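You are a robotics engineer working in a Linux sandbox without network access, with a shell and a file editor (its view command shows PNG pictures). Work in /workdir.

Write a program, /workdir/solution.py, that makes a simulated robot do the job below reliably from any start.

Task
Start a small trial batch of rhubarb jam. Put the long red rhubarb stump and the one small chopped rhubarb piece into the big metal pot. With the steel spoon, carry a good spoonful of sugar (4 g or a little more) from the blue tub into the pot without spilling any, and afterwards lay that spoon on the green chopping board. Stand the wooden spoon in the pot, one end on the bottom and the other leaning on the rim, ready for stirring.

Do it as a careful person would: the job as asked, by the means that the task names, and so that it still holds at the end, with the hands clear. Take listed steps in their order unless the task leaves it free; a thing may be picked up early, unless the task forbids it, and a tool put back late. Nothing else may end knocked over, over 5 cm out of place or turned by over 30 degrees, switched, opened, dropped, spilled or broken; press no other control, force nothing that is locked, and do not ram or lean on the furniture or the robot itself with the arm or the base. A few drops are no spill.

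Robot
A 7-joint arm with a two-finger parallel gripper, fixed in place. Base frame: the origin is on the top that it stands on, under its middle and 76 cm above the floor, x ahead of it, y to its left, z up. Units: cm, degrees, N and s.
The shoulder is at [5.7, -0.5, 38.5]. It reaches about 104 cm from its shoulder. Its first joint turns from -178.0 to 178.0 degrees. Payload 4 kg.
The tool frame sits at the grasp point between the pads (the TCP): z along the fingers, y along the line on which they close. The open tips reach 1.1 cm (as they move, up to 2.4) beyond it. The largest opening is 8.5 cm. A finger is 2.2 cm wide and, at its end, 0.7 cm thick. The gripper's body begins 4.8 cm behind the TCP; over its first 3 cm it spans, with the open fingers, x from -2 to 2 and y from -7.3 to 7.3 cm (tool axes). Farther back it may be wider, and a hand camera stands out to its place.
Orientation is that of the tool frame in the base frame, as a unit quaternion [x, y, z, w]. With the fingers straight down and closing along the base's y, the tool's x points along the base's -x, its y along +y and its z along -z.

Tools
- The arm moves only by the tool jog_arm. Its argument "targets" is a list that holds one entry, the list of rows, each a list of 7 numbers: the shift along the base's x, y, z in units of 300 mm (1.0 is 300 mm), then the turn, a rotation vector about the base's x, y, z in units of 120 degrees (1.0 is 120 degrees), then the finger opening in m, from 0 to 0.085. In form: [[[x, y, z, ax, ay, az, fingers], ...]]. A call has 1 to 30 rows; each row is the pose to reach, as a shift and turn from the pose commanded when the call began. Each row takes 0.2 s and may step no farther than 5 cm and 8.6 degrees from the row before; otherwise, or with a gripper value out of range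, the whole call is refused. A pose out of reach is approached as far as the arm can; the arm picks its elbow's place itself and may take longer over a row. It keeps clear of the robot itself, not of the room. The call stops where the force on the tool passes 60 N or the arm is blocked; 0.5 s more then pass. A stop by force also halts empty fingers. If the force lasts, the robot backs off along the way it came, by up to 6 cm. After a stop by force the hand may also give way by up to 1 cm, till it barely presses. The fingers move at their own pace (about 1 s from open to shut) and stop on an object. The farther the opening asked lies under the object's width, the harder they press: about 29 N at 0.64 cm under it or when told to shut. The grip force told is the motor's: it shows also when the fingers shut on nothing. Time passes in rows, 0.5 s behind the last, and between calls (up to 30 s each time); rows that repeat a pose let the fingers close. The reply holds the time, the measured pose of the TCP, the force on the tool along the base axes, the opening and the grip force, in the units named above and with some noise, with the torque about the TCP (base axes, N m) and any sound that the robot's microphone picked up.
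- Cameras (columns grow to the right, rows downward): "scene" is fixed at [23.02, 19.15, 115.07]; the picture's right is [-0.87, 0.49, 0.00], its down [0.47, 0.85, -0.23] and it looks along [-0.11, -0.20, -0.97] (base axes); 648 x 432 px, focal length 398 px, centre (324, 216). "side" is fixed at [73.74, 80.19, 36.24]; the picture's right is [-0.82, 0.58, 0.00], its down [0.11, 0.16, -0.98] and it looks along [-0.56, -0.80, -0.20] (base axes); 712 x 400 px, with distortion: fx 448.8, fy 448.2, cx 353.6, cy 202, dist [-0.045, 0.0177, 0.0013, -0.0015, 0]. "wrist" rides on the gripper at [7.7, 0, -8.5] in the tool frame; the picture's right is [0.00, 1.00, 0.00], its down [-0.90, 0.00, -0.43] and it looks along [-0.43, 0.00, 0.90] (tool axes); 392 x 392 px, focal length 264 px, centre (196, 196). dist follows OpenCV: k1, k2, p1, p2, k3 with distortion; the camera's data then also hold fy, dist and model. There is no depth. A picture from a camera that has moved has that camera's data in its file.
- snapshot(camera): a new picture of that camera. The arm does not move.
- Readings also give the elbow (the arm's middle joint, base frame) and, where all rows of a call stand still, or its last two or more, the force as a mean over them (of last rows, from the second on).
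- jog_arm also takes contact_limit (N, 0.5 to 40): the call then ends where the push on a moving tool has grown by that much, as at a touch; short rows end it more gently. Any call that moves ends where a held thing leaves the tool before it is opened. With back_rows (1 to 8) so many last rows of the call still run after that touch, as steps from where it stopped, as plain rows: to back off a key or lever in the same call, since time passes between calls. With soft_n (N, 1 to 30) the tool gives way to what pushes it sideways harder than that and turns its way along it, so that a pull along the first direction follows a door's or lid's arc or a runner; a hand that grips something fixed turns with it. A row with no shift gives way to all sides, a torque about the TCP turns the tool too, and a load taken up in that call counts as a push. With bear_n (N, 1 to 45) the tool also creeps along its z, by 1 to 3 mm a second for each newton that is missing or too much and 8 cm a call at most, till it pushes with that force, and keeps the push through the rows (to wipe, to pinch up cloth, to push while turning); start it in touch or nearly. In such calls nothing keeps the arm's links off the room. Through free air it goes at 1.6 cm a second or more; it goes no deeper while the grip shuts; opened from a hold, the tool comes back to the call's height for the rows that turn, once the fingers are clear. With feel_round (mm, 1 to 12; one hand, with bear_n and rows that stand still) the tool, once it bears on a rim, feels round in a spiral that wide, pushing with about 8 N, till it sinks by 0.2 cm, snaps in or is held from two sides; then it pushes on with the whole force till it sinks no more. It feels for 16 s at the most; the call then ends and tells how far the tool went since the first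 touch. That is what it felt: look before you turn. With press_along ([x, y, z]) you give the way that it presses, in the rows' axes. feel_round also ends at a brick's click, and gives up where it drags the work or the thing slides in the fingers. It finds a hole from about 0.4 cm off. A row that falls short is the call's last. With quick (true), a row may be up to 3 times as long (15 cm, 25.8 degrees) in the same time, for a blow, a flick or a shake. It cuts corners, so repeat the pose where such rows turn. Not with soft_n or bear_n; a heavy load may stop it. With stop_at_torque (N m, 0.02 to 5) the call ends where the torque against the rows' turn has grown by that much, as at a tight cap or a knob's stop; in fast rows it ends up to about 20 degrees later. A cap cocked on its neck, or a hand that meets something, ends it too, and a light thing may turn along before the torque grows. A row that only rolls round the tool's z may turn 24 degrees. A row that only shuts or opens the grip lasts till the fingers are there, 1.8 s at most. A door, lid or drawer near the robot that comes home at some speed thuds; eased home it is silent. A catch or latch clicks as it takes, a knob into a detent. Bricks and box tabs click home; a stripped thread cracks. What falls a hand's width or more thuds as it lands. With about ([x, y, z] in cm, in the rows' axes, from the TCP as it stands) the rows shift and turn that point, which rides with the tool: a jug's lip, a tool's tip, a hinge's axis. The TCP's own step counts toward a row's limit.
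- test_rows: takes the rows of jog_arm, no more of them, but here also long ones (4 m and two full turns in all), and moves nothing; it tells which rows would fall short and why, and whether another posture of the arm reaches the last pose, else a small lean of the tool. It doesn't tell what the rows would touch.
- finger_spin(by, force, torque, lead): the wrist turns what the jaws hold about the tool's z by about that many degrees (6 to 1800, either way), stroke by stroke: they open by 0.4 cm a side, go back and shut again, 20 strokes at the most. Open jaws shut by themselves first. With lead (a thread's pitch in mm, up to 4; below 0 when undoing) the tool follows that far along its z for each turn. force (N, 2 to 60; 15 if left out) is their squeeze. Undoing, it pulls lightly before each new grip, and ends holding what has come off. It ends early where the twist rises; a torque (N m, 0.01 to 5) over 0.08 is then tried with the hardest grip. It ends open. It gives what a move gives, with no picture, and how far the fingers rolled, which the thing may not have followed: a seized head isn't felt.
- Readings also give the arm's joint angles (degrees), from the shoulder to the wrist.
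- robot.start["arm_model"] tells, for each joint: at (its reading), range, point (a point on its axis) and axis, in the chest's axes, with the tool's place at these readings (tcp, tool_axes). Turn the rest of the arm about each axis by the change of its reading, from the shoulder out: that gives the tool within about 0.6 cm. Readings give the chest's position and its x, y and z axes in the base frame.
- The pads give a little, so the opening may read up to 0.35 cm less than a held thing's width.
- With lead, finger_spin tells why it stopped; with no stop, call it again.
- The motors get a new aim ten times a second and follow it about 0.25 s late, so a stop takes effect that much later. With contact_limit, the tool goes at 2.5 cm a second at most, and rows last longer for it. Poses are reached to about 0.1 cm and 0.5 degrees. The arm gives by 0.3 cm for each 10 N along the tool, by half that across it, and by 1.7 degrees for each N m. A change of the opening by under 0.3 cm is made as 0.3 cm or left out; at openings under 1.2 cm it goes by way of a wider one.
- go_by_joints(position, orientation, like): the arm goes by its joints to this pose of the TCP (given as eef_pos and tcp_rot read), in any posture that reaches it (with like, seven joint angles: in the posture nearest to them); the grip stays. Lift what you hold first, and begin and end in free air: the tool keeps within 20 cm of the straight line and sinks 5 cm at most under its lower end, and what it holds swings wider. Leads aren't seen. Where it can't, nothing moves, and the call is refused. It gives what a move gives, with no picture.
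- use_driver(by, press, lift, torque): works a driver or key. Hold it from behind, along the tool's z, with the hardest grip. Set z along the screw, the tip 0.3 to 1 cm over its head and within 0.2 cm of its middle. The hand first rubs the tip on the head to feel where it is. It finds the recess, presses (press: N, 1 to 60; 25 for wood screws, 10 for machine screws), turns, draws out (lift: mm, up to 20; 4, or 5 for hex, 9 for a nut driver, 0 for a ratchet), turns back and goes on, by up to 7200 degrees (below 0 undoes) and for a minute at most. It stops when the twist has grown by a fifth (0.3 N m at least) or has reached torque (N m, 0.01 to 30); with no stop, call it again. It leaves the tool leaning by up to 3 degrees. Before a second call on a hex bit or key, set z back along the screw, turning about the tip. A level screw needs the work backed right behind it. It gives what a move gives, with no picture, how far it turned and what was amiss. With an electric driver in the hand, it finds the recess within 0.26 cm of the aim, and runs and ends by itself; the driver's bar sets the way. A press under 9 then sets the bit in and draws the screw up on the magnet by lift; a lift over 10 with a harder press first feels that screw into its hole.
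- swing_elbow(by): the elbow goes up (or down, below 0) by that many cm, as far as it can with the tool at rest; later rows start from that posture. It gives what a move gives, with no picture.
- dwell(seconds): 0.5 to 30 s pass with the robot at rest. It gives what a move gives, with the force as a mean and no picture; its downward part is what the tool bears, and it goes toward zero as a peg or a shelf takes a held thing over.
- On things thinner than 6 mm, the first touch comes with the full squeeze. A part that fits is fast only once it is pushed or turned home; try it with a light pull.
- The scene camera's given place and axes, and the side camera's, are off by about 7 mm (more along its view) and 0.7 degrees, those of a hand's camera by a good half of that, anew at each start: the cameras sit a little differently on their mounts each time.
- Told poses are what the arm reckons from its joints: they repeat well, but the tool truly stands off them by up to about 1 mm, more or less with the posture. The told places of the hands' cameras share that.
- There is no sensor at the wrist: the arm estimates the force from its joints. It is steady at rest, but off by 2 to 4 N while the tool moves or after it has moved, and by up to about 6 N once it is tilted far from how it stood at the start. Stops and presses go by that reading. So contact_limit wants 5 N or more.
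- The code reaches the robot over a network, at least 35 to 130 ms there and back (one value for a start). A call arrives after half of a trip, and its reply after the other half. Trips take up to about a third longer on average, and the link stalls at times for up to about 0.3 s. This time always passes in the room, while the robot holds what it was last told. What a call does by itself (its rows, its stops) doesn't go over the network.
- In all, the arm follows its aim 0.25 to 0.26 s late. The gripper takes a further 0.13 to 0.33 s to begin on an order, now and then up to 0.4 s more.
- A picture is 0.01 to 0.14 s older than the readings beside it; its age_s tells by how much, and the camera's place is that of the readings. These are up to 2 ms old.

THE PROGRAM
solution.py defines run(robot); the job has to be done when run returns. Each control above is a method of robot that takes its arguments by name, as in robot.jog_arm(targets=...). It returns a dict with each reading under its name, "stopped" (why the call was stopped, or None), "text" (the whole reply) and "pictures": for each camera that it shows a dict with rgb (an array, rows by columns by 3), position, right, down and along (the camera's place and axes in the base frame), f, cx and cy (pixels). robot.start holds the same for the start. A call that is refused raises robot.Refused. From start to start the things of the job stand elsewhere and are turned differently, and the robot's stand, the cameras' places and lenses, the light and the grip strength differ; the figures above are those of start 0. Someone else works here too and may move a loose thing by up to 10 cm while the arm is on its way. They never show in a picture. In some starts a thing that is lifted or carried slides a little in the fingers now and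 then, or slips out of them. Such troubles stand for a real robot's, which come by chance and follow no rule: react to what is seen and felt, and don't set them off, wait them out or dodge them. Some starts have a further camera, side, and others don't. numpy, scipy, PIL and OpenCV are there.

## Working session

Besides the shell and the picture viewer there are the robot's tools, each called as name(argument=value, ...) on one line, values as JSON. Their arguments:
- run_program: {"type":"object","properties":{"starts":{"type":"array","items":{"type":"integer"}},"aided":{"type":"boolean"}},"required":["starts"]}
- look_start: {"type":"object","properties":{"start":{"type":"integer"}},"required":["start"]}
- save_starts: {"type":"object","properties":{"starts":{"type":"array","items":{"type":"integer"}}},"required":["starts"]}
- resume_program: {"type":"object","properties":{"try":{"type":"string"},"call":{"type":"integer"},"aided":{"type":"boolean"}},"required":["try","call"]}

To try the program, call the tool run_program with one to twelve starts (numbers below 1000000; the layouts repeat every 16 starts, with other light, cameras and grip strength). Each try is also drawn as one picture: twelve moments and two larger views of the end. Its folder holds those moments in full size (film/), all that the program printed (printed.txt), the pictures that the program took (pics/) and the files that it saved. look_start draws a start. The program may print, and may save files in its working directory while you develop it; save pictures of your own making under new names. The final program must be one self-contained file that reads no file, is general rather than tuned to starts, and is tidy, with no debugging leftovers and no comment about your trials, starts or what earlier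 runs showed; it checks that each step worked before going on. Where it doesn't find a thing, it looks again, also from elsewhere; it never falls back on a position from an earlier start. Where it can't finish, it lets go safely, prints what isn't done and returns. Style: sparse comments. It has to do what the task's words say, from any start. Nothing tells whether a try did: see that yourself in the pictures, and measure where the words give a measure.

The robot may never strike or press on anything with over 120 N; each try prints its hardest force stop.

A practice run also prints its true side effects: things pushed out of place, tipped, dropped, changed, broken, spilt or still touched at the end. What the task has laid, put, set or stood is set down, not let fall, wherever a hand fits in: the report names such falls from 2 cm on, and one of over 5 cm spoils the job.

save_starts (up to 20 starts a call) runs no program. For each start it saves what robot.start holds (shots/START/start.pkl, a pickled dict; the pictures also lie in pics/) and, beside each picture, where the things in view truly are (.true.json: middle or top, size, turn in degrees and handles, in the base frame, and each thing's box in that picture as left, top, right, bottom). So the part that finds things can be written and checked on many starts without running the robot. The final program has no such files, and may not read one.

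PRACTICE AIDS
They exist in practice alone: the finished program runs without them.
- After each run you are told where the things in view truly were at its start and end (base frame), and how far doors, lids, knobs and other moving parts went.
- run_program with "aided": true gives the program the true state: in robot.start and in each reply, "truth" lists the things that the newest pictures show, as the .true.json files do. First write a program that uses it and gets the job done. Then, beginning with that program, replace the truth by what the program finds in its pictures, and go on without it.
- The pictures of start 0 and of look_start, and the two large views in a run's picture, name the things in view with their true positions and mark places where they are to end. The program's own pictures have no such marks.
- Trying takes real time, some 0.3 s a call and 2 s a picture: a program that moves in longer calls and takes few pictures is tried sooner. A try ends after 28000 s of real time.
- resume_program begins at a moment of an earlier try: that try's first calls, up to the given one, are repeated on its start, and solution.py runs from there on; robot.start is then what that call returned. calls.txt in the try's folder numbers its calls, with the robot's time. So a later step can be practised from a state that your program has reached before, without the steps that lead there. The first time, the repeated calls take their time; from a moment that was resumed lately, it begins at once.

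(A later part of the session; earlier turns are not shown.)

```bash
cd /workdir && cat src/e_cook.py
```

```text
def grip(s, lean, flipped=False, clearance=0.0):
    """The hand in a lying thing's frame, its fingertips at s and that far above the support."""
    z = clearance + 1.1 * abs(np.sin(np.radians(lean)))
    return hand_at(s, 0, z, 180 * flipped, lean) @ shift(0, 0, -FINGER_REACH)


def way_down(hand):
    back = hand @ shift(0, 0, -14)
    return [raised(back, hand[2, 3] + TRAVEL_Z + 0.5 - back[2, 3]), hand @ shift(0, 0, -5), hand]


def head_of(hold):
    """The wooden spoon as a flat load, without the end of the handle that is to touch the rim."""
    s, side = box(np.linspace(-5, 14, 14), (-1, 0, 1)).T
    width, height = section(WOOD, s)
    radius = width.clip(0, 1)
    return np.column_stack([apply(np.linalg.inv(hold), np.column_stack([s, side * (width - radius), height])), radius])


def apart(A, B):
    return norm(A[:3, 3] - B[:3, 3]), abs(wrap(yaw_of(A) - yaw_of(B)))


def smooth(path, rows):
    marks = np.cumsum([0, *rows])
    return np.column_stack([np.interp(np.arange(marks[-1] + 1), marks, c) for c in np.transpose(path)])


def eased(A, B):
    """Poses from A to B that start and stop gently."""
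    fine = between(A, B, 0.05, 0.15)[0]
    share = (1 - np.cos(np.linspace(0, np.pi, len(fine) // 20 + 4)[1:])) / 2
    return fine[np.round(share * (len(fine) - 1)).astype(int)]


class Worker:
    """Looking, travelling, taking up and setting down."""

    def __init__(self, robot):
        self.room = Room()
        self.things = self.room.things
        self.arm = Arm(robot, self.room)
        self.planner = Planner(self.arm.kin, self.room)
        self.eyes = Eyes(robot, self.arm, self.room)
        self.origin, self.set_in_place = None, set()

    def rank(self, options, gap=None, load=None, **how):
        load = self.arm.load if load is None else load
        return self.planner.rank(options, gap or self.arm.gap, self.arm.q, load, **how)

    def go(self, options, limit=np.inf, **how):
        """Travel to the first pose of the best workable option; gives its poses and its note."""
        barred, floor = [], TRAVEL_Z if self.room.clutter else SURVEY_Z
        for cost, keys, note, q in self.rank(options, **how):
            if cost > limit or len(barred) > 7:
                break
            if any(abs(q - other).max() < 30 for other in barred):
                continue
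            route = self.arm.held and self.planner.short_route(self.arm.q, q, self.arm.gap, self.arm.load)
            if not route:
                self.rise()
                route = self.planner.route(self.arm.q, q, self.arm.gap, self.arm.load, floor)
            if route:
                self.arm.travel(route)
                return keys, note
            barred.append(q)
        raise NoWay("no clear way for the arm")

    def rise(self, height=TRAVEL_Z + 1):
        """Take the hand, and what it holds, up clear of everything."""
        here = self.arm.pose
        lift = height - self.planner.hand_clearance(here, self.arm.gap, self.arm.load, None)[1]
        if lift < 0.5:
            return
        ways = [(0, 0, 0)] + [(*(far * heading(a)), far / 5) for far in (4, 9) for a in range(0, 360, 45)]
        options = []
        for (x, y, cost), first in itertools.product(ways, (min(2.5, lift), min(7, lift))):
            options.append((cost, [raised(here, first), shift(x, y, first) @ here, shift(x, y, lift) @ here], None))
        ranked = self.rank(options, stay=True)
        self.arm.jog(ranked[0][1] if ranked else [raised(here, lift)], step=2)

    def view_from(self, point, height, baseline=0.0):
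        """Take pictures of a point from that height: one, or three beside each other for depth."""
        options = []
        for yaw, tilt, extra in itertools.product(range(0, 360, 20), (0, 10, 20), (0, 6)):
            T = hand_at(0, 0, height + extra, yaw, tilt + 17)
            eye = (T @ self.eyes.mount)[:3, 3]
            T[:2, 3] = point[:2] - eye[:2] - (eye[2] - point[2]) * np.tan(np.radians(tilt)) * heading(yaw)
            keys = [T @ shift(0, -baseline, 0), T, T @ shift(0.9 * baseline, 0, 0.43 * baseline)]
            options.append((abs(tilt - 10) / 12 + extra / 4, keys, None))
        keys, _ = self.go(options)
        views = [self.eyes.shoot()]
        for key in keys[1:] if baseline else []:
            self.arm.jog([key])
            views.append(self.eyes.shoot())
        return views

    def tour(self, centre, radius, bearings, height=SURVEY_Z + 8, baseline=0.0):
        """Views of places on a circle, leaving out those that the arm can't get to."""
        for bearing in bearings:
            with contextlib.suppress(NoWay):
                yield self.view_from(np.append(centre + radius * heading(bearing), 0), height, baseline)

    def survey(self):
        here = self.arm.pose
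        out = here[:2, 3] - BASE_AXIS
        if here[2, 3] < SURVEY_Z and not self.room.clutter:
            top = shift(*out * min(0, 46 / norm(out) - 1), SURVEY_Z + 4 - here[2, 3]) @ here
            lean = Rot.from_rotvec([out[1], -out[0], 0] / norm(out) * 12, degrees=True)
            top[:3, :3] = lean.as_matrix() @ top[:3, :3]
            self.arm.jog([raised(here, (top[2, 3] - here[2, 3]) / 2), top], step=4)
        groups = [*self.tour(BASE_AXIS, 62, (-30, 15, 55, 90), baseline=5),
                  *self.tour(BASE_AXIS, 38, (80, 30, -25), baseline=5)]
        if not groups:
            raise Setback("the table could not be looked over")
        views = sum(groups, [])
        self.eyes.calibrate(views)
        for name in (POT, TUB, BOARD, WOOD, STEEL):
            if not self.eyes.find(name, views):
                self.search(name)
        self.eyes.map_table(groups)

    def spot(self, name, views, near=None, reach=85):
        """Find a thing in the views; a doubtful match has to be borne out from close by."""
        if self.eyes.find(name, views, near, reach):
            return True
        place, value = self.eyes.hunch
        if value > 0.28 and self.room.clutter:
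            with contextlib.suppress(NoWay):
                return self.eyes.find(name, views + self.view_from(place[:3, 3], 28, 5), place, 5)
        return False

    def search(self, name):
        """Look for a thing around where it was last (rhubarb at first on the board), then all over the table."""
        self.room.lose(name)
        last = self.room.lost.get(name, self.things.get(BOARD))
        self.rise()
        if last is not None and self.room.clutter:
            for radius, bearings, height in ((0, [0], 30), (0, [0], 45), (20, range(0, 360, 60), 36)):
                for views in self.tour(last[:2, 3], radius, bearings, height):
                    if self.spot(name, views, last, 25 + radius):
                        return
        for radius, bearings in ((45, (80, 30, -20, -70)), (65, (-30, 15, 60)), (40, (105, 140, 175, -110))):
            for views in self.tour(BASE_AXIS, radius, bearings):
                if self.spot(name, views):
                    return
        raise Setback(f"the {name} is nowhere to be seen")

    def need(self, *names):
        for name in names:
            if name not in self.things:
                self.search(name)

    def recheck(self, name):
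        """Look at a thing from here; gives how it stands off from what was thought, or None if that is much."""
        before, views = self.things[name], [self.eyes.shoot()]
        if not self.eyes.find(name, views, before, 13):
            if self.arm.grams:
                raise Setback(f"the {name} is not in sight")
            self.search(name)
            return None
        after = self.things[name]
        far, turn = apart(before, after)
        if far > 1.2 or turn > (50 if name == PIECE else 8):
            return None
        return after @ np.linalg.inv(before)

    def approach(self, name, options, **how):
        """Go to where the best option begins and make sure that the thing is still where it was."""
        self.need(name)
        for _ in range(5):
            keys, note = self.go(list(options(self.things[name])), **how)
            correction = self.recheck(name)
            if correction is not None:
                return correction @ keys, note
        raise Setback(f"the {name} does not stay put")

    def take(self, name, grips, limit=np.inf, grasp=None):
        opening, least, most = grasp or GRASPS[name]
        self.arm.fingers(OPEN)
        keys, _ = self.approach(name, lambda T: [(cost, way_down(T @ g), None) for cost, g in grips],
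                                gap=opening, ignore=name, limit=limit)
        self.arm.jog([keys[1]], gap=max(opening, 5.5))
        correction = self.recheck(name)
        if correction is None:
            raise Setback(f"the {name} has been moved")
        _, above, hand = correction @ keys
        self.arm.jog([above], gap=opening)
        if self.arm.jog([hand], step=0.5, touch=7):
            short = norm(self.arm.pose[:3, 3] - hand[:3, 3])
            self.arm.jog([raised(self.arm.pose, 0.3)])
            if short > 0.7:
                self.room.lose(name)
                raise Setback(f"the fingers met something on the way to the {name}")
        self.arm.fingers(0)
        if not least < self.arm.gap < most:
            self.arm.fingers(opening)
            self.room.lose(name)
            raise Setback(f"the fingers missed the {name}")
        self.origin = self.things.pop(name)
        self.set_in_place.discard(name)
        self.room.left_spots[name].append(self.origin[:2, 3])
        askew = wrap(4 * (yaw_of(self.origin) - yaw_of(self.arm.pose @ spin(2, 90)))) / 4
        in_hand = np.linalg.inv(self.arm.pose) @ self.origin @ spin(2, -askew)
        in_hand[1, 3] = 0
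        self.arm.held, self.arm.in_hand, self.arm.as_taken = name, in_hand, in_hand
        self.rise(CARRY_Z + 0.5)

    def drag_free(self, name, grips):
        """Press on a thing that is hemmed in, and draw it to where one of the grips has room."""
        presses = [(lean / 30 - ahead, spin(2, yaw) @ grip(ahead, lean * (1 - 2 * flipped), flipped, 1.2))
                   for yaw, lean, flipped, ahead in box(range(0, 360, 30), (20, 35, 45), (0, 1), (0.9, 0.5))]

        def moves(T):
            for way, far in itertools.product(range(0, 360, 20), (3, 5, 7, 10)):
                move = np.append(far * heading(way), 0)
                balls = np.vstack([balls_of(name, shift(share * move) @ T) for share in (0.3, 0.65, 1)])
                under = self.eyes.support(name, balls[:, :2])
                level = (under <= T[2, 3] + 0.1) & ((under > 0) | (self.eyes.bareness(balls[:, :2]) > -1))
                keys = np.array([way_down(shift(move) @ T @ g) for _, g in grips])
                room = self.planner.hand_clearance(keys, GRASPS[name][0], None, name)[0].min(1).max()
                if room > 1.2 and level.all() and (self.room.to_all(balls[:, :3], name) > 0.8).all():
                    yield far / 4 + 2 * max(0, 2.5 - room), shift(move)

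        def options(T):
            best = sorted(moves(T), key=lambda m: m[0])[:6]
            for (cost, move), (more, g), s in itertools.product(best, presses, [0] if name == PIECE else (0, -2, 2)):
                press = T @ shift(s, 0, 0) @ g
                yield cost + more + abs(s) / 2, [*way_down(press), move @ press], None

        (_, above, press, end), _ = self.approach(name, options, gap=0.1, ignore=name)
        self.arm.fingers(0)
        self.arm.jog([above])
        self.arm.jog([press @ shift(0, 0, -1.5), raised(press, -0.8)], step=0.4, touch=6)
        here, move = self.arm.pose, end[:3, 3] - press[:3, 3]
        self.arm.send([shift(share * move) @ here for share in np.linspace(-0.3, 1, 26).clip(0)],
                      bear_n=8, press_along=[0, 0, -1])
        self.things[name] = shift(move) @ self.things[name]
        self.arm.jog([raised(self.arm.pose, 2.5)])
        self.rise()

    def hand_for(self, pose):
        return pose @ np.linalg.inv(self.arm.in_hand)

    def reuse(self, name, place):
        """A cost for putting a thing back on a spot where it fell or was taken up."""
        return sum(3 * max(0, 6.5 - norm(place[:2, 3] - spot)) for spot in self.room.left_spots[name])

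    def set_down(self, keys):
        """Bring the held thing along the poses to rest at the last, and let go."""
        name = self.arm.held
        self.arm.jog(keys[:-1])
        if self.arm.jog(keys[-1:], step=0.5, turn=1.5, touch=6):
            if norm(self.arm.pose[:3, 3] - keys[-1][:3, 3]) > 2.2:
                self.arm.jog(keys[-2::-1])
                raise Setback(f"the {name} met something on its way down")
        self.things[name] = self.arm.pose @ self.arm.in_hand
        self.set_in_place.add(name)
        self.arm.held, self.arm.grams = None, 0
        self.arm.fingers(self.arm.released)

    def lay(self, places):
        """Lay the held thing at the best of (cost, pose)."""
        keys, _ = self.go([(cost, [self.hand_for(raised(T, 0.05)) @ shift(0, 0, -back) for back in (10, 4, 0)], None)
                           for cost, T in places], gap=self.arm.released)
        self.set_down(keys)
        self.arm.jog(keys[-2::-1])
        self.rise()

    def handy_places(self, name, around, wanted):
        """Bare places, with their costs, from which a spoon can be taken in the wanted grip."""
        places = self.eyes.bare_places(name, around)
        options = [(apart(T, around)[0] / 15, way_down(T @ wanted), k) for k, T in enumerate(places)]
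        ranked = self.planner.rank(options, GRASPS[name][0], self.arm.q, ignore=name)
        return [(cost, places[k]) for k, cost in {k: cost for cost, _, k, _ in ranked[::-1]}.items()]

    def spoon_grip(self, name, s, lean, flipped):
        stands = abs(self.things[name][2, 0]) > 0.3
        return grip(s, lean, flipped, -0.7 if stands else 0.15 if name == STEEL else 0.05)

    def take_to_lay(self, name, places):
        """Take a spoon in a grip that can lay it at one of the places."""
        grips, spots = [], (-1, 1, -3, -5.5) if name == STEEL else (-1, 2, 5, -4, -8)
        for lean, flipped in itertools.product((-45, -30, -15, 0, 15, 30, 45), (0, 1)):
            hold = grip(-1, lean, flipped, 0.15)
            ranked = self.rank([(cost, way_down(T @ hold), None) for cost, T in places], GRASPS[name][0],
                               balls_of(name, np.linalg.inv(hold)), ignore=name)
            grips += [(r[0] + abs(s) / 2, self.spoon_grip(name, s, lean, flipped)) for r in ranked[:1] for s in spots]
        try:
            self.take(name, grips)
        except NoWay:
            if self.planner.whim < 2 or not grips:
                raise
            self.drag_free(name, grips)
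            self.take(name, grips)

    def confirm(self, name, test, where):
        self.arm.fingers(OPEN)
        if not self.eyes.find(name, [self.eyes.shoot()], self.things[name], 8):
            self.search(name)
        if not test(name):
            raise Setback(f"the {name} is not {where}")

    def let_go(self):
        """Put back whatever is still held."""
        if self.arm.held:
            places = [self.origin, *self.eyes.bare_places(self.arm.held, self.origin)]
            self.lay([(apart(T, self.origin) @ np.array([0.2, 0.02]), T) for T in places])

    def attempt(self, step, *arguments):
        """Try a step several times; when a trouble comes back, choose other ways and look over the table anew."""
        troubles, repeats = [], 0
        for _ in range(12):
            try:
                self.planner.whim = min(repeats, 3)
                self.rise()
                afresh = repeats == 3 and not self.arm.grams
                if afresh:
                    self.let_go()
                if not self.arm.held:
                    self.arm.fingers(OPEN)
                if afresh:
                    self.survey()
                step(*arguments)
                return True
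            except Setback as trouble:
                print(f"setback: {trouble}")
                repeats = troubles.count(str(trouble)) + isinstance(trouble, NoWay)
                troubles.append(str(trouble))
        return False


class Cook(Worker):
    def __init__(self, robot):
        super().__init__(robot)
        self.sugar_level, self.sugar_spot, self.poured = None, np.zeros(2), 0

    def take_rhubarb(self, name):
        """Take it by its sides; if it is hemmed in, take the stump by its ends or draw the thing free first."""
        sides, spots = ((0, 90, 180, 270), [0]) if name == PIECE else ((0, 180), (0, -2.5, 2.5))
        grips = [(abs(lean) / 8 + abs(skew) / 6 + 2 * abs(s), shift(s, 0, 0) @ spin(2, side + skew) @ grip(0, lean))
                 for side, s, lean, skew in box(sides, spots, (0, 10, -10, 20, -20, 30), (0, 15, -15, 28, -28))]
        with contextlib.suppress(NoWay):
            return self.take(name, grips)
        if name == STUMP:
            ends = [(abs(lean) / 8 + 3 * abs(s), shift(s, 0, 0) @ spin(2, side) @ grip(0, lean, 0, -0.6))
                    for side, s, lean in box((90, 270), (0, -0.3, 0.3), (0, 10, -10, 20, -20, 30))]
            with contextlib.suppress(NoWay):
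                return self.take(name, ends, grasp=BY_THE_ENDS)
        self.drag_free(name, grips)
        self.take(name, grips)

    def add_rhubarb(self, name):
        if self.arm.held != name:
            self.need(POT, *(RHUBARB if name == STUMP else [name]))
            if self.room.in_pot(name) and name in self.set_in_place:
                return
            try:
                self.take_rhubarb(name)
            except NoWay:
                if not self.room.in_pot(name) or self.planner.whim < 3:
                    raise
                return print(f"the {name} fell into the pot and can't be reached to be set down properly")

        def options(pot):
            outward = pot[:2, 3] - BASE_AXIS
            spare = pot[:2, 3] + 6.5 * outward / norm(outward)
            x, y, yaw = box(np.arange(-7.5, 8, 1.5), np.arange(-7.5, 8, 1.5), np.arange(0, 360, 20)).T
            for place in poses_of(pot[0, 3] + x, pot[1, 3] + y, POT_FLOOR + 0.05, yaw)[np.hypot(x, y) < 8.2]:
                crowding, hand = max(0, 11 - norm(place[:2, 3] - spare)) / 2, self.hand_for(place)
                yield crowding + self.reuse(name, place), [raised(hand, dz) for dz in (30, 18, 3, 0)], None

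        keys, _ = self.approach(POT, options, gap=self.arm.released)
        self.set_down(keys)
        self.arm.jog(keys[-2::-1])
        self.confirm(name, self.room.in_pot, "in the pot")

    def ready_to_scoop(self):
        """Tells whether the steel spoon is held slantwise from behind and still lies well in the fingers."""
        if self.arm.held != STEEL or self.arm.as_taken[0, 0] < 0 or self.arm.as_taken[2, 0] < 0.5:
            return False
        self.eyes.check_hold()
        hand = np.linalg.inv(self.arm.in_hand) @ shift(0, 0, FINGER_REACH)
        lean, roll = np.degrees(np.arcsin([hand[0, 2], hand[2, 1]]))
        return 24 < lean < 56 and abs(roll) < 21 and -5 < hand[0, 3] < 1.5

    def fetch_spoon(self):
        """Take the steel spoon slantwise from behind, after laying it handier if that can't be done."""
        scooping = [(abs(lean - 40) / 8 + abs(s + 1.3), grip(s, lean, 0, 0.15))
                    for s in (-1.3, -2) for lean in (40, 35, 45)]
        if not self.arm.held:
            with contextlib.suppress(NoWay):
                return self.take(STEEL, scooping, limit=5)
            self.take_to_lay(STEEL, self.handy_places(STEEL, self.things[STEEL], scooping[0][1]))
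        self.lay(self.handy_places(STEEL, self.origin, scooping[0][1]))
        self.take(STEEL, scooping)

    def spoon_path(self, origin, bearing, path):
        """Hand poses for the steel spoon's tip at (ahead, height, pitch) from a place."""
        return [self.hand_for(placed(*(origin + u * heading(bearing)), z, bearing, pitch) @ shift(-STEEL_TIP))
                for u, z, pitch in path]

    def dig(self, exit_pitch, high):
        z = self.sugar_level
        steeper = max(0, 5 * (9.5 - z))
        level = (2.5, 19.5 + 1.5 * high, 0)
        return np.array([level, (2, 18 + high, 22), (1, 17 + high / 2, 45), (-1.2, z + 1.5, 62 + steeper / 2),
                         (-0.3, z - 1.2, 58 + steeper), (2.1, z - 2.1, 50 + steeper),
                         (3.3, z - 1.8, exit_pitch + steeper), (3.3, z + 2.5, exit_pitch),
                         (3.1, 13.7 + high / 4, 30), (2.8, 16 + high, 14), level])

    def settle(self, bearing, stroke):
        """Jiggle the spoon over the tub, so that no loose grain is left to fall on the way."""
        self.arm.send([shift(*stroke * k * heading(bearing + side), 0) @ self.arm.pose
                       for side in (0, 90) for k in (-1, 1, -1, 1, -1, 1, 0)])

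    def pour_point(self, vessel):
        middle = self.things[vessel][:2, 3]
        toward = self.things[STUMP][:2, 3] - middle if vessel == POT and self.room.in_pot(STUMP) else np.zeros(2)
        return middle + toward * 2 / max(norm(toward), 2)

    def ways_to_pour(self, vessel, bearing, before):
        for turn in range(-90, 91, 15):
            pouring = self.spoon_path(self.pour_point(vessel), bearing + turn, POURS[vessel])
            yield abs(turn) / 70, before + pouring, bearing + turn

    def scoop(self):
        def options(tub):
            for bearing, high in itertools.product(range(0, 360, 15), (0, 8)):
                keys = self.spoon_path(tub[:2, 3], bearing, [(0, 25 + high, 0), *self.dig(EXIT_PITCH, high)])
                for cost, whole, _ in list(self.ways_to_pour(POT, bearing, keys))[::3]:
                    yield cost + high / 4, whole, (bearing, high)

        _, (bearing, high) = self.approach(TUB, options, ignore=TUB)
        exit_pitch, tub = EXIT_PITCH, self.things[TUB][:2, 3]
        for _ in range(4):
            ready = self.ready_to_scoop()
            keys = [self.arm.pose, *self.spoon_path(tub, bearing, self.dig(exit_pitch, high))]
            if not ready or not self.rank(list(self.ways_to_pour(POT, bearing, keys)), stay=True, ignore=TUB):
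                raise Setback("the steel spoon has slid in the fingers")
            path = smooth(self.dig(exit_pitch, high), (5, 5, 6, 4, 5, 5, 10, 4, 5, 6))
            poses, in_hand = self.spoon_path(tub, bearing, path), self.arm.in_hand
            self.arm.jog(poses[:1])
            self.arm.grams = 0.1
            self.arm.jog(poses[1:], turn=7)
            self.settle(bearing, 0.6 if high else 1.0)
            self.arm.grams = max(0.1, self.eyes.sugar_on_spoon())
            print(f"about {self.arm.grams:.1f} g of sugar on the spoon")
            if LEAST_SUGAR <= self.poured + self.arm.grams <= MOST_SUGAR:
                break
            if apart(in_hand, self.arm.in_hand)[0] < 0.5:
                exit_pitch += 5 if self.poured + self.arm.grams > MOST_SUGAR else -5

    def carry_over(self, vessel):
        """Carry the spoon level to above a vessel; gives its bearing there."""
        for _ in range(4):
            options = self.ways_to_pour(vessel, yaw_of(self.arm.pose @ self.arm.in_hand), [self.arm.pose])
            ranked = self.rank(list(options), stay=True, ignore=TUB)
            if not ranked:
                raise NoWay("no clear way to pour")
            _, keys, bearing, _ = ranked[0]
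            self.arm.jog(eased(self.arm.pose, keys[1]))
            if self.recheck(vessel) is not None:
                return bearing
        raise Setback(f"the {vessel} does not stay put")

    def pour(self, vessel):
        bearing, point = self.carry_over(vessel), self.pour_point(vessel)
        for _ in range(3):
            self.arm.jog(self.spoon_path(point, bearing, smooth(POURS[vessel], (10, 8, 10, 8))))
            if vessel == POT:
                self.poured, self.sugar_spot = self.poured + self.arm.grams, point - self.things[POT][:2, 3]
            self.arm.grams = 0
            self.arm.send([raised(self.arm.pose, dz) for dz in (1.2, 0, 1.2, 0, 0, 0)])
            self.arm.jog(self.spoon_path(point, bearing, smooth(POURS[vessel][::-1], (5, 5, 4, 5))))
            if self.eyes.sugar_on_spoon() < 2:
                break

    def add_sugar(self):
        self.need(POT, TUB)
        if self.sugar_level is None:
            self.sugar_level = self.eyes.sugar_level(self.view_from(self.things[TUB][:3, 3] + [0, 0, 10], 24, 2.5))
        if not self.arm.grams and self.poured < LEAST_SUGAR:
            for _ in range(3):
                if self.ready_to_scoop():
                    break
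                self.fetch_spoon()
            self.scoop()
        if self.arm.grams > 1:
            with contextlib.suppress(NoWay):
                self.pour(POT)
        if self.arm.grams:
            self.pour(TUB)
        if self.poured < LEAST_SUGAR:
            raise Setback("there is not enough sugar in the pot yet")

    def lay_spoon(self):
        def places(board):
            for x, y, yaw in itertools.product((0, -3, 3, -5.5, 5.5), (0, -3, 3), range(0, 360, 15)):
                place = placed(x, y, BOARD_H + 0.05, yaw)
                margin = (BOARD_HALF - abs(balls_of(STEEL, place)[:, :2]).max(0)).min()
                if margin > 2:
                    yield (7 - margin) / 3 + np.hypot(x, y) / 6 + self.reuse(STEEL, board @ place), board @ place

        def options(board):
            return [(cost, way_down(self.hand_for(T)), None) for cost, T in places(board)]

        self.need(BOARD)
        if self.arm.held != STEEL:
            self.need(STEEL)
            if self.room.on_board(STEEL) and STEEL in self.set_in_place:
                return
            self.take_to_lay(STEEL, list(places(self.things[BOARD])))
        keys, _ = self.approach(BOARD, options, gap=self.arm.released)
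        self.set_down(keys)
        self.arm.jog(keys[-2::-1])
        self.confirm(STEEL, self.room.on_board, "on the board")

    def spoon_stands(self):
        """Look at the pot for the wooden spoon; tells whether it stands there head down."""
        self.rise(26)
        self.arm.fingers(OPEN)
        for height in (38, 50):
            pot = self.things[POT]
            views = self.view_from(pot[:3, 3] + [0, 0, 8], height)
            if self.eyes.find(POT, views, pot, 13) and self.eyes.find(WOOD, views, self.things.get(WOOD, pot), 35):
                return self.things[WOOD][2, 0] < -0.4
        self.room.lose(WOOD)
        return False

    def ways_to_stand(self, pot, hold):
        for bearing, out in itertools.product(range(0, 360, 15), (6.5, 5)):
            foot = out * heading(bearing)
            rest = leaning(pot, foot[None], np.array([bearing]))[0] @ shift(WOOD_TIP)
            keys = [raised(rest, dz) @ spin(1, more) @ shift(-WOOD_TIP) @ hold
                    for dz, more in ((23.5, 10), (3.5, 10), (0.3, 6), (-0.1, 0))]
            level = placed(*pot[:2, 3], 36, bearing) @ shift(-hold[0, 3], 0, 0) @ hold
            cost = (7 - norm(foot - self.sugar_spot)).clip(0) + (6.5 - out) / 3
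            yield cost + self.reuse(WOOD, rest @ shift(-WOOD_TIP)), [level, *keys], None

    def take_wooden_spoon(self):
        grips = []
        for s, lean, flipped in itertools.product((-3, 1, -7), (0, 15, -15), (0, 1)):
            hold = self.spoon_grip(WOOD, s, lean, flipped)
            ranked = self.rank(list(self.ways_to_stand(self.things[POT], hold)), 3, head_of(hold), ignore=WOOD)
            grips += [(r[0] + abs(lean) / 15 + abs(s + 3), hold) for r in ranked[:1]]
        self.take(WOOD, grips)

    def fetch_wooden_spoon(self):
        """Take the wooden spoon so that it can be stood, after laying it handier if that can't be done."""
        self.need(WOOD)
        with contextlib.suppress(NoWay):
            return self.take_wooden_spoon()
        self.take_to_lay(WOOD, self.handy_places(WOOD, self.things[WOOD], grip(-3, 15)))
        self.lay(self.handy_places(WOOD, self.origin, grip(-3, 15)))
        self.take_wooden_spoon()

    def stand_spoon(self):
        self.need(POT)
        if self.arm.held != WOOD:
            stands = (WOOD not in self.things or self.room.in_pot(WOOD)) and self.spoon_stands()
            if stands and WOOD in self.set_in_place:
                return
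            try:
                self.fetch_wooden_spoon()
            except NoWay:
                if not stands or self.arm.held or self.planner.whim < 3:
                    raise
                return print("the wooden spoon fell into the pot and can't be reached to be set down properly")
        hold = np.linalg.inv(self.arm.in_hand)
        keys, _ = self.approach(POT, lambda pot: self.ways_to_stand(pot, hold), gap=3, load=head_of(hold))
        self.set_down(keys)
        if not self.spoon_stands():
            raise Setback("the wooden spoon is not seen standing in the pot")


def run(robot):
    cook = Cook(robot)
    steps = [("look over the table", cook.survey),
             ("put the rhubarb stump into the pot", cook.add_rhubarb, STUMP),
             ("put the rhubarb piece into the pot", cook.add_rhubarb, PIECE),
             ("carry a spoonful of sugar into the pot", cook.add_sugar),
             ("lay the steel spoon on the board", cook.lay_spoon),
             ("stand the wooden spoon in the pot", cook.stand_spoon)]
    for k, (title, *step) in enumerate(steps):
        if not cook.attempt(*step):
            cook.attempt(cook.let_go)
            print("not done:", "; ".join(rest[0] for rest in steps[k:]))
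            return
        print("done:", title)
```

```bash
cd /workdir && cat dev/sg.py; cat src/a_geom.py
```

```text
exec(open('/workdir/dev/lib.py').read())
W={'037_start74':7,'037_start75':3,'037_start76':6,'037_start77':3,'037_start78':4,'037_start79':5,'037_start80':5,'037_start84':6,'037_start92':6,'037_start100':5,'037_start108':5,'037_start116':5}
if os.path.exists('/workdir/dev/weights.json'): W.update(json.load(open('/workdir/dev/weights.json')))
def samples(extra=()):
    out=[]
    for run in [*W,*extra]:
        f=f'/tmp/sg_{run}.pkl'
        if not os.path.exists(f):
            d=pickle.load(open(f'/workdir/runs/{run}/log.pkl','rb')); st=d['start']
            mount=np.linalg.inv(pose_of(st))@View(st['pictures']['wrist']).frame
            S=[]
            for e in d['log']:
                if ('hold',) in e['use'] and 'fit' in e:
                    v=View(e['view'],mount); v.adjust(d['off'],e['gap']); g=[u[1] for u in e['use'] if u[0]=='load']
                    S.append((v.__dict__,e['fit'],g[0] if g else None))
            pickle.dump(S,open(f,'wb'))
        S=pickle.load(open(f,'rb'))
        for i,(vd,T,g) in enumerate(S):
            v=View.__new__(View); v.__dict__=vd
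            out.append((run,v,T,g,W.get(run) if i==len(S)-1 else None))
    return out
def rect(v,T,cell=0.05):
    x, y = np.mgrid[2.8:10.2:cell, -2.6:2.6:cell]
    return x,y,sample(v.rgb, v.project(apply(T, np.dstack([x, y, 0 * x + 1.55]))))
if __name__=='__main__':
    ims=[]
    for run,v,T,g,w in sorted([s for s in samples() if s[4]],key=lambda s:s[4]):
        im=cv2.resize(rect(v,T)[2][::-1].clip(0,255).astype(np.uint8),None,fx=2,fy=2,interpolation=cv2.INTER_CUBIC)
        cv2.putText(im,f'{run[9:]} {w} ({g:.1f})',(2,285),0,.6,(0,255,0),2); ims.append(im)
    save('pick',ims,6)
"""Start a trial batch of rhubarb jam. Lengths are in cm, angles in degrees, poses are 4 x 4 matrices."""
import contextlib
import itertools
import time

import cv2
import numpy as np
from scipy import ndimage
from scipy.sparse.csgraph import connected_components
from scipy.spatial import cKDTree
from scipy.spatial.transform import Rotation as Rot

STUMP, PIECE, STEEL, WOOD = "rhubarb stump", "rhubarb piece", "steel spoon", "wooden spoon"
POT, TUB, BOARD = "pot", "sugar tub", "chopping board"
HANDLES, TABLE, FLESH = "pot handles", "table", "cut face"
RHUBARB = (STUMP, PIECE)

POT_R, POT_LIP, POT_H, POT_FLOOR = 11.5, 12.05, 16.0, 0.5
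TUB_R, TUB_LIP, TUB_H = 6.1, 6.33, 14.5
BOARD_H = 0.8
BOARD_HALF = np.array([14.9, 10.15])

# Outlines of the things as they lie: place along the length, half width, height of that edge.
SHAPES = {
    STUMP: np.array([[-3.8, 1.1, 1.0], [0, 1.1, 1.0], [3.8, 1.5, 1.0]]),
    PIECE: np.array([[-1.05, 0.95, 0.85], [1.05, 0.95, 0.85]]),
    STEEL: np.array([[-9.3, .3, .3], [-8.6, .64, .2], [-7, .65, .2], [-4.7, .59, .45], [-2, .46, .95],
                     [.5, .33, 1.45], [2.2, .29, 1.75], [3.35, .34, 1.55], [3.7, .77, 1.55], [4.1, 1.25, 1.5],
                     [4.6, 1.6, 1.5], [5.4, 1.88, 1.5], [6.3, 1.97, 1.5], [7.5, 1.74, 1.55], [8.5, 1.32, 1.55],
                     [9.1, .9, 1.55], [9.4, .5, 1.55]]),
    WOOD: np.array([[-14.95, .55, .6], [5.8, .55, .7], [7, 1.1, .9], [8.5, 2.05, 1.1], [10.8, 2.4, 1.2],
                    [13, 1.95, 1.3], [14.4, 1.1, 1.3], [14.95, .4, 1.3]]),
}
STEEL_TIP = np.array([9.45, 0, 1.15])
WOOD_TIP = np.array([14.8, 0, 0.8])

BASE_AXIS = np.array([6.0, 0.0])
FINGER_REACH = 2.35
OPEN = 8.5
CARRY_Z = 7.0
TRAVEL_Z = 18.0
SURVEY_Z = 56.0

# The fingers' opening on the way to a thing, and the least and most that they may read once they hold it.
GRASPS = {STUMP: (5.5, 1.2, 4.2), PIECE: (5.0, 1.2, 3.2), STEEL: (3.6, 0.35, 1.6), WOOD: (3.8, 0.6, 1.8)}
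BY_THE_ENDS = (OPEN, 5.5, 8.2)
# The steel spoon's tip as it is emptied into a vessel: ahead, height, pitch.
POURS = {POT: np.array([(0, 27, 0), (0, 17, 8), (0, 12, 30), (0, 11, 62), (-0.5, 11.5, 95)]),
         TUB: np.array([(2, 22, 0), (2, 18.5, 20), (1, 16, 45), (0, 14, 62), (-0.5, 14, 75)])}
LEAST_SUGAR, MOST_SUGAR = 4.8, 9.0
EXIT_PITCH = 44


class Setback(Exception):
    """A step went wrong and may be tried again."""


class NoWay(Setback):
    """The arm can't get there."""


def shift(x, y=None, z=None):
    T = np.eye(4)
    T[:3, 3] = x if y is None else (x, y, z)
    return T


def spin(axis, deg):
    T = np.eye(4)
    i, j = (axis + 1) % 3, (axis + 2) % 3
    T[i, i] = T[j, j] = np.cos(np.radians(deg))
    T[j, i] = np.sin(np.radians(deg))
    T[i, j] = -T[j, i]
    return T


def placed(x, y, z, yaw=0.0, pitch=0.0):
    return shift(x, y, z) @ spin(2, yaw) @ spin(1, pitch)


def poses_of(x, y, z, yaw=0.0, pitch=0.0, roll=0.0):
    """Like placed, for arrays."""
    values = np.column_stack(np.broadcast_arrays(x, y, z, yaw, pitch, roll))
    T = np.tile(np.eye(4), (len(values), 1, 1))
    T[:, :3, 3], T[:, :3, :3] = values[:, :3], Rot.from_euler("ZYX", values[:, 3:], degrees=True).as_matrix()
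    return T


def hand_at(x, y, z, yaw, lean=0.0):
    """Fingers down with the camera on the side of yaw; lean swings the fingertips to that side."""
    return placed(x, y, z, yaw, -lean) @ spin(0, 180)


def raised(T, dz):
    return shift(0, 0, dz) @ T


def apply(T, pts):
    return pts @ np.swapaxes(T[..., :3, :3], -1, -2) + T[..., None, :3, 3]


def yaw_of(T):
    return np.degrees(np.arctan2(T[1, 0], T[0, 0]))


def heading(deg):
    return np.stack([np.cos(np.radians(deg)), np.sin(np.radians(deg))], -1)


def wrap(deg):
    return (deg + 180) % 360 - 180


def norm(v):
    return np.linalg.norm(v, axis=-1)


def between(A, B, step, turn):
    """Poses after A up to B, for one pair or a batch, in steps no longer than given."""
    A, B = A.reshape(-1, 4, 4), B.reshape(-1, 4, 4)
    move = B[:, :3, 3] - A[:, :3, 3]
    swing = Rot.from_matrix(B[:, :3, :3] @ A[:, :3, :3].transpose(0, 2, 1)).as_rotvec()
    n = int(np.ceil(max(norm(move).max() / step, np.degrees(norm(swing).max()) / turn, 1e-6)))
    out = np.repeat(A[:, None], n, 1)
    for k in range(n):
        out[:, k, :3, 3] += move * (k + 1) / n
        out[:, k, :3, :3] = Rot.from_rotvec(swing * (k + 1) / n).as_matrix() @ A[:, :3, :3]
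    return out


def section(name, s):
    shape = SHAPES[name]
    return np.interp(s, shape[:, 0], shape[:, 1]), np.interp(s, shape[:, 0], shape[:, 2])


def balls_of(name, T):
    """A thing at pose T as balls: x, y, z, radius."""
    half = SHAPES[name][-1, 0]
    s = np.linspace(0.7 - half, half - 0.7, int(half) + 2)
    width, height = section(name, s)
    return np.column_stack([apply(T, np.column_stack([s, 0 * s, height])), width])


def leaning(pot, feet, bearings):
    """Poses of the wooden spoon with its tip on the pot's bottom at feet and its handle on the rim."""
    past = (feet * heading(bearings)).sum(-1)
    run, rise = past + np.sqrt(POT_R ** 2 - norm(feet) ** 2 + past ** 2) - 0.3, POT_H - POT_FLOOR
    pitch = np.degrees(np.arctan2(rise, run) + np.arcsin(WOOD_TIP[2] / np.hypot(rise, run)))
    return poses_of(*(pot[:2, 3] + feet).T, POT_FLOOR, bearings, pitch) @ shift(-WOOD_TIP)
```

```bash
cd /workdir && cat src/d_eyes.py
```

```text
def ring(radius, z):
    return np.column_stack([radius * heading(np.arange(0, 360, 6)), np.full(60, z)])


def outline(corners, count):
    """Points spread along a counter-clockwise polygon, and the inward direction at each."""
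    corners = np.vstack([corners, corners[:1]])
    length = np.cumsum([0, *norm(np.diff(corners, axis=0))])
    marks = (np.arange(count) + 0.5) * length[-1] / count
    points, ahead = (np.column_stack([np.interp(marks + d, length, c) for c in corners.T]) for d in (0, 0.02))
    inward = np.cross([0, 0, 1], ahead - points)
    return points, inward / norm(inward)[:, None]


def both_sides(shape):
    return np.vstack([shape * [1, -1, 1], shape[::-1]])


OUTLINES = {name: outline(both_sides(shape), 40 + 6 * int(shape[-1, 0])) for name, shape in SHAPES.items()}
OUTLINES[STUMP] = outline(np.array([[-3.7, -1.3, 1], [-1.5, -1.1, 1], [0, -1.05, 1], [1.5, -1.25, 1], [3.3, -1.85, 1],
                                    [3.7, 0.95, 1], [0, 1.1, 1], [-2, 0.9, 1], [-3.9, 0.55, 1]]), 50)
OUTLINES[POT] = outline(ring(POT_LIP, POT_H), 90)
OUTLINES[TUB] = outline(ring(TUB_LIP, TUB_H), 70)
BAR = outline(both_sides(box((15.15, 16.45), (4,), (14.6,))), 30)
OUTLINES[HANDLES] = [np.vstack([part, part * [-1, -1, 1]]) for part in BAR]
OUTLINES[BOARD] = outline(both_sides(box((-1, 1), (1,), (1,)) * [*BOARD_HALF, BOARD_H]), 100)

# Colours as the logarithms of red and of blue over green, and how far they may stray.
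COLOURS = {STUMP: (0.75, 0, 0.5, 0.3), PIECE: (0.7, -0.03, 0.5, 0.3), STEEL: (0.02, 0, 0.4, 0.4),
           WOOD: (0.22, -0.38, 0.3, 0.3), POT: (0, -0.03, 0.35, 0.35), TUB: (-0.3, 0.25, 0.3, 0.3),
           BOARD: (-0.26, -1.15, 0.4, 0.55), HANDLES: (0, 0, 0.3, 0.3), TABLE: (0.62, -0.5, 0.4, 0.45),
           FLESH: (0.25, -0.16, 0.2, 0.18)}


def tints(rgb):
    return cv2.transform(np.log(rgb + 8), np.array([[1, -1, 0], [0, -1, 1], [0, 0.6, 0]]))


def likeness(name, tint):
    red, blue, red_spread, blue_spread = COLOURS[name]
    like = np.exp(-((tint[..., 0] - red) / red_spread) ** 2 - ((tint[..., 1] - blue) / blue_spread) ** 2)
    return np.maximum(like, 0.75 * likeness(FLESH, tint)) if name in RHUBARB else like


def mean_of_seen(values):
    """The mean along the first axis without the gaps, and where there is one."""
    count = np.isfinite(values).sum(0)
    return np.nansum(values, 0) / count.clip(1), count > 0


def sugar_in_bowl(view, spoon):
    """Grams on the steel spoon, from the area in which dark gaps between grains run both ways."""
    cell = 0.05
    x, y = np.mgrid[2.8:10.2:cell, -2.6:2.6:cell]
    image = sample(view.rgb, view.project(apply(spoon, np.dstack([x, y, 0 * x + 1.55]))))
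    gray = np.log(blur(image, 1).min(2) + 25)
    bowl = ((abs(y) < section(STEEL, x)[0] - 0.2) & (x > 4.3) & (x < 9.2)).astype(np.float32)
    gaps = [blur(cv2.morphologyEx(gray, cv2.MORPH_BLACKHAT, np.ones(bar, np.uint8)).clip(0, 0.3) * bowl, 5)
            for bar in ((9, 1), (1, 9))]
    grainy = np.minimum(*gaps) / blur(bowl, 5).clip(0.01) * bowl
    pile = grainy > 0.5 * max(0.07, np.percentile(grainy[bowl > 0], 90))
    patches = cv2.findContours(pile.astype(np.uint8), cv2.RETR_EXTERNAL, cv2.CHAIN_APPROX_SIMPLE)[0]
    if not patches:
        return 0.0
    area = cv2.contourArea(cv2.convexHull(max(patches, key=cv2.contourArea))) * cell ** 2
    return 0.42 * area ** 1.2


class Matcher:
    """Scores poses by how much of a thing's outline shows as an edge with the thing's colour inside."""

    def __init__(self, name, sights, about, tolerance):
        self.name, self.sights = name, []
        self.points, self.inward = OUTLINES[name]
        points = apply(about, self.points).reshape(-1, 3)
        for view, image in sights:
            pixel = norm(points.mean(0) - view.eye) / view.focal[0]
            step = max(tolerance, 1.3 * pixel)
            if np.isfinite(sample(image, view.project(points), np.nan)).any():
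                soft = blur(np.nan_to_num(image), 0.4 * step / pixel)
                soft[ndimage.maximum_filter(np.isnan(image[..., 0]), int(step / pixel) + 2)] = np.nan
                self.sights.append((view, soft, step))

    def __call__(self, poses):
        level, inward = apply(poses, self.points), self.inward @ poses[:, :3, :3].transpose(0, 2, 1)
        values = np.full((max(1, len(self.sights)), *level.shape[:2]), np.nan)
        for value, (view, image, step) in zip(values, self.sights):
            points, toward = level.copy(), view.eye - level
            if self.name == PIECE:  # a block's outline runs along its far top edges and its near bottom edges
                points[..., 2] += 0.55 * np.tanh(4 * (inward * toward).sum(-1) / toward[..., 2])
            inner, outer = (sample(image, view.project(points + k * inward), np.nan) for k in (step, -step))
            core = sample(image, view.project(points + 0.7 * inward), np.nan) if self.name in RHUBARB else inner
            unrest = np.nan_to_num(norm(outer - np.roll(outer, 1, 1)))
            edge = np.tanh(norm(inner - outer) / 0.4) - 0.5 * np.tanh(unrest / 0.4)
            value[:] = edge * likeness(self.name, core)
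        value, seen = mean_of_seen(values)
        return value.sum(1) / np.sqrt(seen.sum(1).clip(1) * len(self.points))


class Eyes:
    def __init__(self, robot, arm, room):
        self.robot, self.arm, self.room = robot, arm, room
        self.things = room.things
        self.mount = np.linalg.inv(arm.pose) @ View(robot.start["pictures"]["wrist"]).frame
        self.offset, self.cast = np.zeros((2, 3), np.float32)
        self.bare_map = self.hunch = None
        self.roll = 0

    def shoot(self):
        time.sleep(0.4)  # the arm comes to rest
        view = View(self.robot.snapshot(camera="wrist")["pictures"]["wrist"], self.mount)
        view.adjust(self.offset, self.arm.gap)
        return view

    def calibrate(self, views):
        """Correct the camera's place and its colour cast by the look of the fingers."""
        offset = mount_offset(views, self.arm.gap)
        self.offset += offset
        for view in views:
            view.adjust(offset, self.arm.gap)
        self.cast[:2] = np.median(np.vstack([tints(v.rgb)[v.usable == 0] for v in views]), 0)[:2]

    def sight(self, view, name, low=True):
        """The view with its tints, blank where the robot or, for a low thing, anything else is in the way."""
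        hidden = (view.usable == 0) | view.covered_by(box((-9.8, 11.7), (-13.3, 21.9), (6.7, 10.1)))
        for radius, top, xy in ((11, 7, (0, 0)), (5.5, 40, BASE_AXIS)):
            hidden |= view.covered_by(np.vstack([ring(radius, 0), ring(radius, top)]) + (*xy, 0))
        others = {self.arm.held: view.hand @ self.arm.in_hand} if self.arm.held else {}
        if low:
            others.update({k: T for k, T in self.things.items() if name not in RHUBARB or k not in (STEEL, WOOD)})
        for other, T in others.items():
            if other in SHAPES and other != name:
                balls = balls_of(other, T)
                for pair in zip(balls, balls[1:]):
                    hidden |= view.covered_by(np.vstack([b[:3] + ring(b[3] + 0.6, z) for b in pair for z in (-.6, .6)]))
            elif other == TUB:
                hidden |= view.covered_by(apply(T, np.vstack([ring(5, 0), ring(TUB_LIP, TUB_H)])))
            elif other == POT:
                floor, mouth = (view.covered_by(apply(T, ring(POT_R, z))) for z in (0, POT_H))
                body = apply(T, np.vstack([ring(POT_LIP, 0), ring(POT_LIP, POT_H)]))
                hidden |= view.covered_by(body) & ~(floor & (mouth | (view.eye[2] < POT_H + 5)))
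        if low and self.room.clutter:
            cells = self.room.clutter.data
            depth = (cells - view.eye) @ view.frame[:3, 2]
            specks = np.zeros_like(view.usable)
            for (u, v), d in zip(view.project(cells[depth > 5]), depth[depth > 5]):
                cv2.circle(specks, (int(u), int(v)), int(view.focal[0] / d) + 1, 1, -1)
            hidden |= specks > 0
        image = tints(view.rgb) - self.cast
        image[hidden] = np.nan
        return view, image

    def support(self, name, xy):
        z = np.zeros(xy.shape[:-1])
        if name in SHAPES and BOARD in self.things:
            board = self.things[BOARD]
            z[(abs((xy - board[:2, 3]) @ board[:2, :2]) < BOARD_HALF).all(-1)] = BOARD_H
        if name in SHAPES and POT in self.things:
            z[norm(xy - self.things[POT][:2, 3]) < POT_R] = POT_FLOOR
        return z

    def candidates(self, name, sights, centre, reach, count=10):
        """Places and turns where the thing's colour shows in about its shape, on a map made of the views."""
        points, inward = OUTLINES[name]
        size = norm(points[:, :2]).max()
        cell = 0.4 if size > 5 else 0.3
        half, n = int(size / cell) + 1, int((reach + size) / cell)
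        xy = centre + cell * np.moveaxis(np.mgrid[-n:n + 1, -n:n + 1], 0, -1)
        grid = np.dstack([xy, self.support(name, xy) + points[:, 2].mean()])
        like, seen = mean_of_seen([sample(blur(likeness(name, image), 0.8), view.project(grid), np.nan)
                                   for view, image in sights])
        slopes = np.nan_to_num(np.gradient(np.where(seen, like, np.nan))).astype(np.float32)
        best, turn = np.zeros((2, *like.shape))
        for yaw in [0] if name in (POT, TUB) else np.arange(0, 360, min(15, 55 / size)):
            R = spin(2, yaw)[:2, :2]
            kernels = np.zeros((2 * half + 1, 2 * half + 1, 2), np.float32)
            np.add.at(kernels, tuple(np.round(R @ points[:, :2].T / cell).astype(int) + half), inward[:, :2] @ R.T)
            response = sum(cv2.filter2D(slopes[k], -1, kernels[..., k], borderType=cv2.BORDER_CONSTANT) for k in (0, 1))
            turn[response > best], best = yaw, np.maximum(best, response)
        if name in SHAPES and self.bare_map is not None:
            best[(self.bareness(xy) < -5) & (self.support(name, xy) == 0)] = 0
        peaks = (best == ndimage.maximum_filter(best, 7)) & (best > 0.3 * best.max()) & (norm(xy - centre) < reach)
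        return np.column_stack([xy[peaks], turn[peaks]])[np.argsort(-best[peaks])[:count]]

    def fit(self, name, sights, start, side, near, tolerance, span):
        """The best pose around a start, its score and its side (-1: upside down). What the pictures
        leave open stays as in near."""
        size, mirror = norm(OUTLINES[name][0][:, :2]).max(), np.diag([1, side, 1, 1])
        matcher = Matcher(name, sights, placed(*start[:2], 0, start[2]), tolerance)

        def score(c):
            value = matcher(poses_of(c[:, 0], c[:, 1], self.support(name, c[:, :2]), c[:, 2]) @ mirror)
            if near is None:
                return value
            off = norm(c[:, :2] - near[:2, 3]) + abs(wrap(c[:, 2] - yaw_of(near))) * size / 60
            return value + 0.04 * np.exp(-off / 2)

        turn = 0 if name in (POT, TUB) else min(25, 60 * span / size)
        return *climb(score, start, [span, span, turn], 3, (7, 5, 5)), side

    def fits_lying(self, name, views, near, reach):
        sights = [self.sight(view, name, name in SHAPES) for view in views]
        starts = [*self.candidates(name, sights, BASE_AXIS if near is None else near[:2, 3], reach)]
        if near is not None:
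            starts.append(np.array([*near[:2, 3], yaw_of(near)]))
        ways = ((0, 1), (0, -1), (180, -1)) if name == STUMP and name in self.room.lost else ((0, 1),)
        rough = [self.fit(name, sights, start + (0, 0, turn), side, near, 0.35, 0.8)
                 for start in starts for turn, side in ways]
        for start, _, side in sorted(rough, key=lambda fit: -fit[1])[:3]:
            (x, y, yaw), value, _ = self.fit(name, sights, start, side, near, 0.25 if name == STUMP else 0.17, 0.3)
            yield placed(x, y, self.support(name, np.array([[x, y]]))[0], yaw), value

    def fits_at_pot(self, name, views):
        """The steel spoon lying in the pot; the wooden one standing in it or lying across its rim."""
        pot = self.things[POT]
        grid = box(np.arange(-10, 10.1, 0.8), np.arange(-10, 10.1, 0.8), np.arange(0, 360, 3))
        grid = grid[(norm(grid[:, :2]) < 10) & ((grid[:, :2] * heading(grid[:, 2])).sum(1) > 0)]
        matcher = Matcher(name, [self.sight(view, name, name == STEEL) for view in views], raised(pot, 8), 0.35)
        for stands, turn in itertools.product((False, True) if name == WOOD else (False,), (0, 180)):
            def poses(c):
                flat = poses_of(*(pot[:2, 3] + c[:, :2]).T, POT_H if name == WOOD else POT_FLOOR, c[:, 2])
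                return (leaning(pot, c[:, :2], c[:, 2]) if stands else flat) @ spin(2, turn)

            def score(c):
                return np.concatenate([matcher(poses(part)) for part in np.array_split(c, 10)])

            best, value = climb(score, grid[score(grid).argmax()], (0.6, 0.6, 3), 2)
            yield poses(best[None])[0], value

    def find(self, name, views, near=None, reach=85):
        """Note where a thing is. A single view has to show a small thing well, unless it is where expected."""
        def merit(fit):
            expected = near is not None and norm(fit[0][:3, 3] - near[:3, 3]) < 1.2
            return fit[1] - (0.35 if expected or name not in SHAPES or len(views) > 2 else 0.5)

        fits = [(near, 0), *self.fits_lying(name, views, near, reach)]
        if name in (STEEL, WOOD) and POT in self.things and (name in self.room.lost or self.room.in_pot(name)):
            fits += self.fits_at_pot(name, views)
        self.hunch, best = max(fits, key=lambda fit: fit[1]), max(fits, key=merit)
        if merit(best) < 0:
            return False
        T = best[0]
        if name == POT and (near is None or norm(T[:3, 3] - near[:3, 3]) > 1.2):
            yaws = np.arange(-90, 90, 2)
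            turns = poses_of(*T[:3, 3], yaws + (0 if near is None else yaw_of(near)))
            values = Matcher(HANDLES, [self.sight(v, POT, False) for v in views], turns, 0.4)(turns)
            T = turns[(values - (near is not None) * abs(yaws) / 400).argmax()]
        elif name == POT:
            T[:3, :3] = near[:3, :3]
        self.room.put(name, T)
        return True

    def map_table(self, groups):
        """Note what stands up from the table, and where its top is not bare."""
        middles, unknown = [group[1] for group in groups], []
        self.room.clutter = None
        for before, view, after in groups:
            points = stereo(view, [before, after], 13, 300)
            known = view.covered_by(apply(self.things[POT], ring(POT_R, POT_H)))
            known = np.float32(known | np.isnan(self.sight(view, TABLE)[1][..., 0]))
            unknown.append(points[sample(cv2.dilate(known, np.ones((11, 11))), view.project(points)) == 0])
        points = np.vstack(unknown)
        keep = (points[:, 2] > 5.5) & (self.room.to_stand(points) > 3) & (self.room.to_column(points) > 4)
        keep &= (norm(points[:, :2] - self.things[POT][:2, 3]) > 20) | (points[:, 2] > 26)
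        self.room.clutter = cKDTree(solid_parts(points[keep], middles))
        grid = np.dstack([*np.meshgrid(*[np.arange(-90, 90, 0.6)] * 2), np.zeros((300, 300))])
        like, _ = mean_of_seen([sample(likeness(TABLE, image), view.project(grid), np.nan)
                                for view, image in (self.sight(v, TABLE) for v in middles)])
        bare = (like > 0.35) | (cKDTree(balls_of(STEEL, self.things[STEEL])[:, :3]).query(grid)[0] < 4)
        self.bare_map = 0.6 * (ndimage.distance_transform_edt(bare) - ndimage.distance_transform_edt(~bare))

    def bareness(self, xy):
        """How far places lie within the bare part of the table; negative outside of it."""
        return sample(np.float32(self.bare_map), (xy + 90) / 0.6, -99)

    def bare_places(self, name, around):
        """Poses near a place where the thing would lie on the bare table with room about it."""
        grid = box(np.arange(-60, 61, 4), np.arange(-60, 61, 4), np.arange(0, 360, 30))
        x, y, yaw = grid[np.argsort(norm(grid[:, :2]))].T
        places = poses_of(x + around[0, 3], y + around[1, 3], 0, yaw)
        points = apply(places, balls_of(name, np.eye(4))[:, :3])
        free = (self.bareness(points[..., :2]) > 4.5) & (self.room.to_all(points, name) > 4)
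        return places[(free & (self.support(name, points[..., :2]) == 0)).all(1)][:300]

    def check_hold(self):
        """Look how the steel spoon has slid, pivoted and rolled since it was taken; gives the view and its pose."""
        view, taken = self.shoot(), self.arm.as_taken
        s = (np.linalg.inv(taken) @ [0, 0, FINGER_REACH - 0.9, 1])[0]
        pinch = placed(s, 0, section(STEEL, s)[1], 0, -11)
        points, inward = outline(both_sides(SHAPES[STEEL][4:]), 130)

        def moved(c):
            back, side, sunk, pitch, roll = c.T
            pivot = pinch @ poses_of(0, 0, 0, 0, pitch, roll) @ np.linalg.inv(pinch)
            return taken @ pivot @ poses_of(-back, side, -0.4 * back - sunk)

        def scorer(step):
            image = np.where(view.usable[..., None], blur(tints(view.rgb), 11 * step), np.float32("nan"))

            def score(c):
                inner, outer = (sample(image, view.project(apply(view.hand @ moved(c), points + k * inward)), np.nan)
                                for k in (step, -step))
                unlikely = 0.5 * c[:, 2] ** 2 + 1.2e-3 * (c[:, 3] - 4 * c[:, 0]) ** 2 + 1e-3 * abs(c[:, 4])
                return mean_of_seen(np.tanh(norm(inner - outer) / 0.35).T)[0] - unlikely
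            return score

        rolls = (-14, 0, 14) if self.arm.gap > 0.5 else (-85, 85)
        grid = box(np.arange(-1.4, 3.5, 0.2), (-0.15, 0.15), (-0.3, 0, 0.3), np.arange(-10, 21, 1.5), rolls)
        rough = scorer(0.13)
        best, _ = climb(rough, grid[rough(grid).argmax()], (0.25, 0.2, 0.3, 2, 8), 2, 5)
        best, _ = climb(scorer(0.07), best, (0.15, 0.08, 0.15, 1.5, 3), 2, 5)
        slid = (abs(best[[0, 2, 3]]) > (0.3, 0.3, 2)).any()
        if not self.arm.grams or self.arm.gap < 0.5:
            self.roll = best[4].clip(-35, 35)  # a spoon on its edge is laid down half righted, and then falls flat
        self.arm.in_hand = moved(np.array([[*best[:4] * [slid, 0, slid, slid], self.roll]]))[0]
        return view, view.hand @ moved(best[None])[0]

    def sugar_level(self, views):
        if not self.find(TUB, views, self.things[TUB], 13):
            self.room.lose(TUB)
            raise Setback("the sugar tub is not where it was")
        points = stereo(views[1], views[::2], 12, 50)
        heights = points[norm(points[:, :2] - self.things[TUB][:2, 3]) < 4, 2]
        if len(heights) < 100 or not 5 < np.median(heights) < TUB_H:
            raise Setback("the sugar's level can't be made out")
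        return np.median(heights) - 0.45

    def sugar_on_spoon(self):
        return sugar_in_bowl(*self.check_hold())
```

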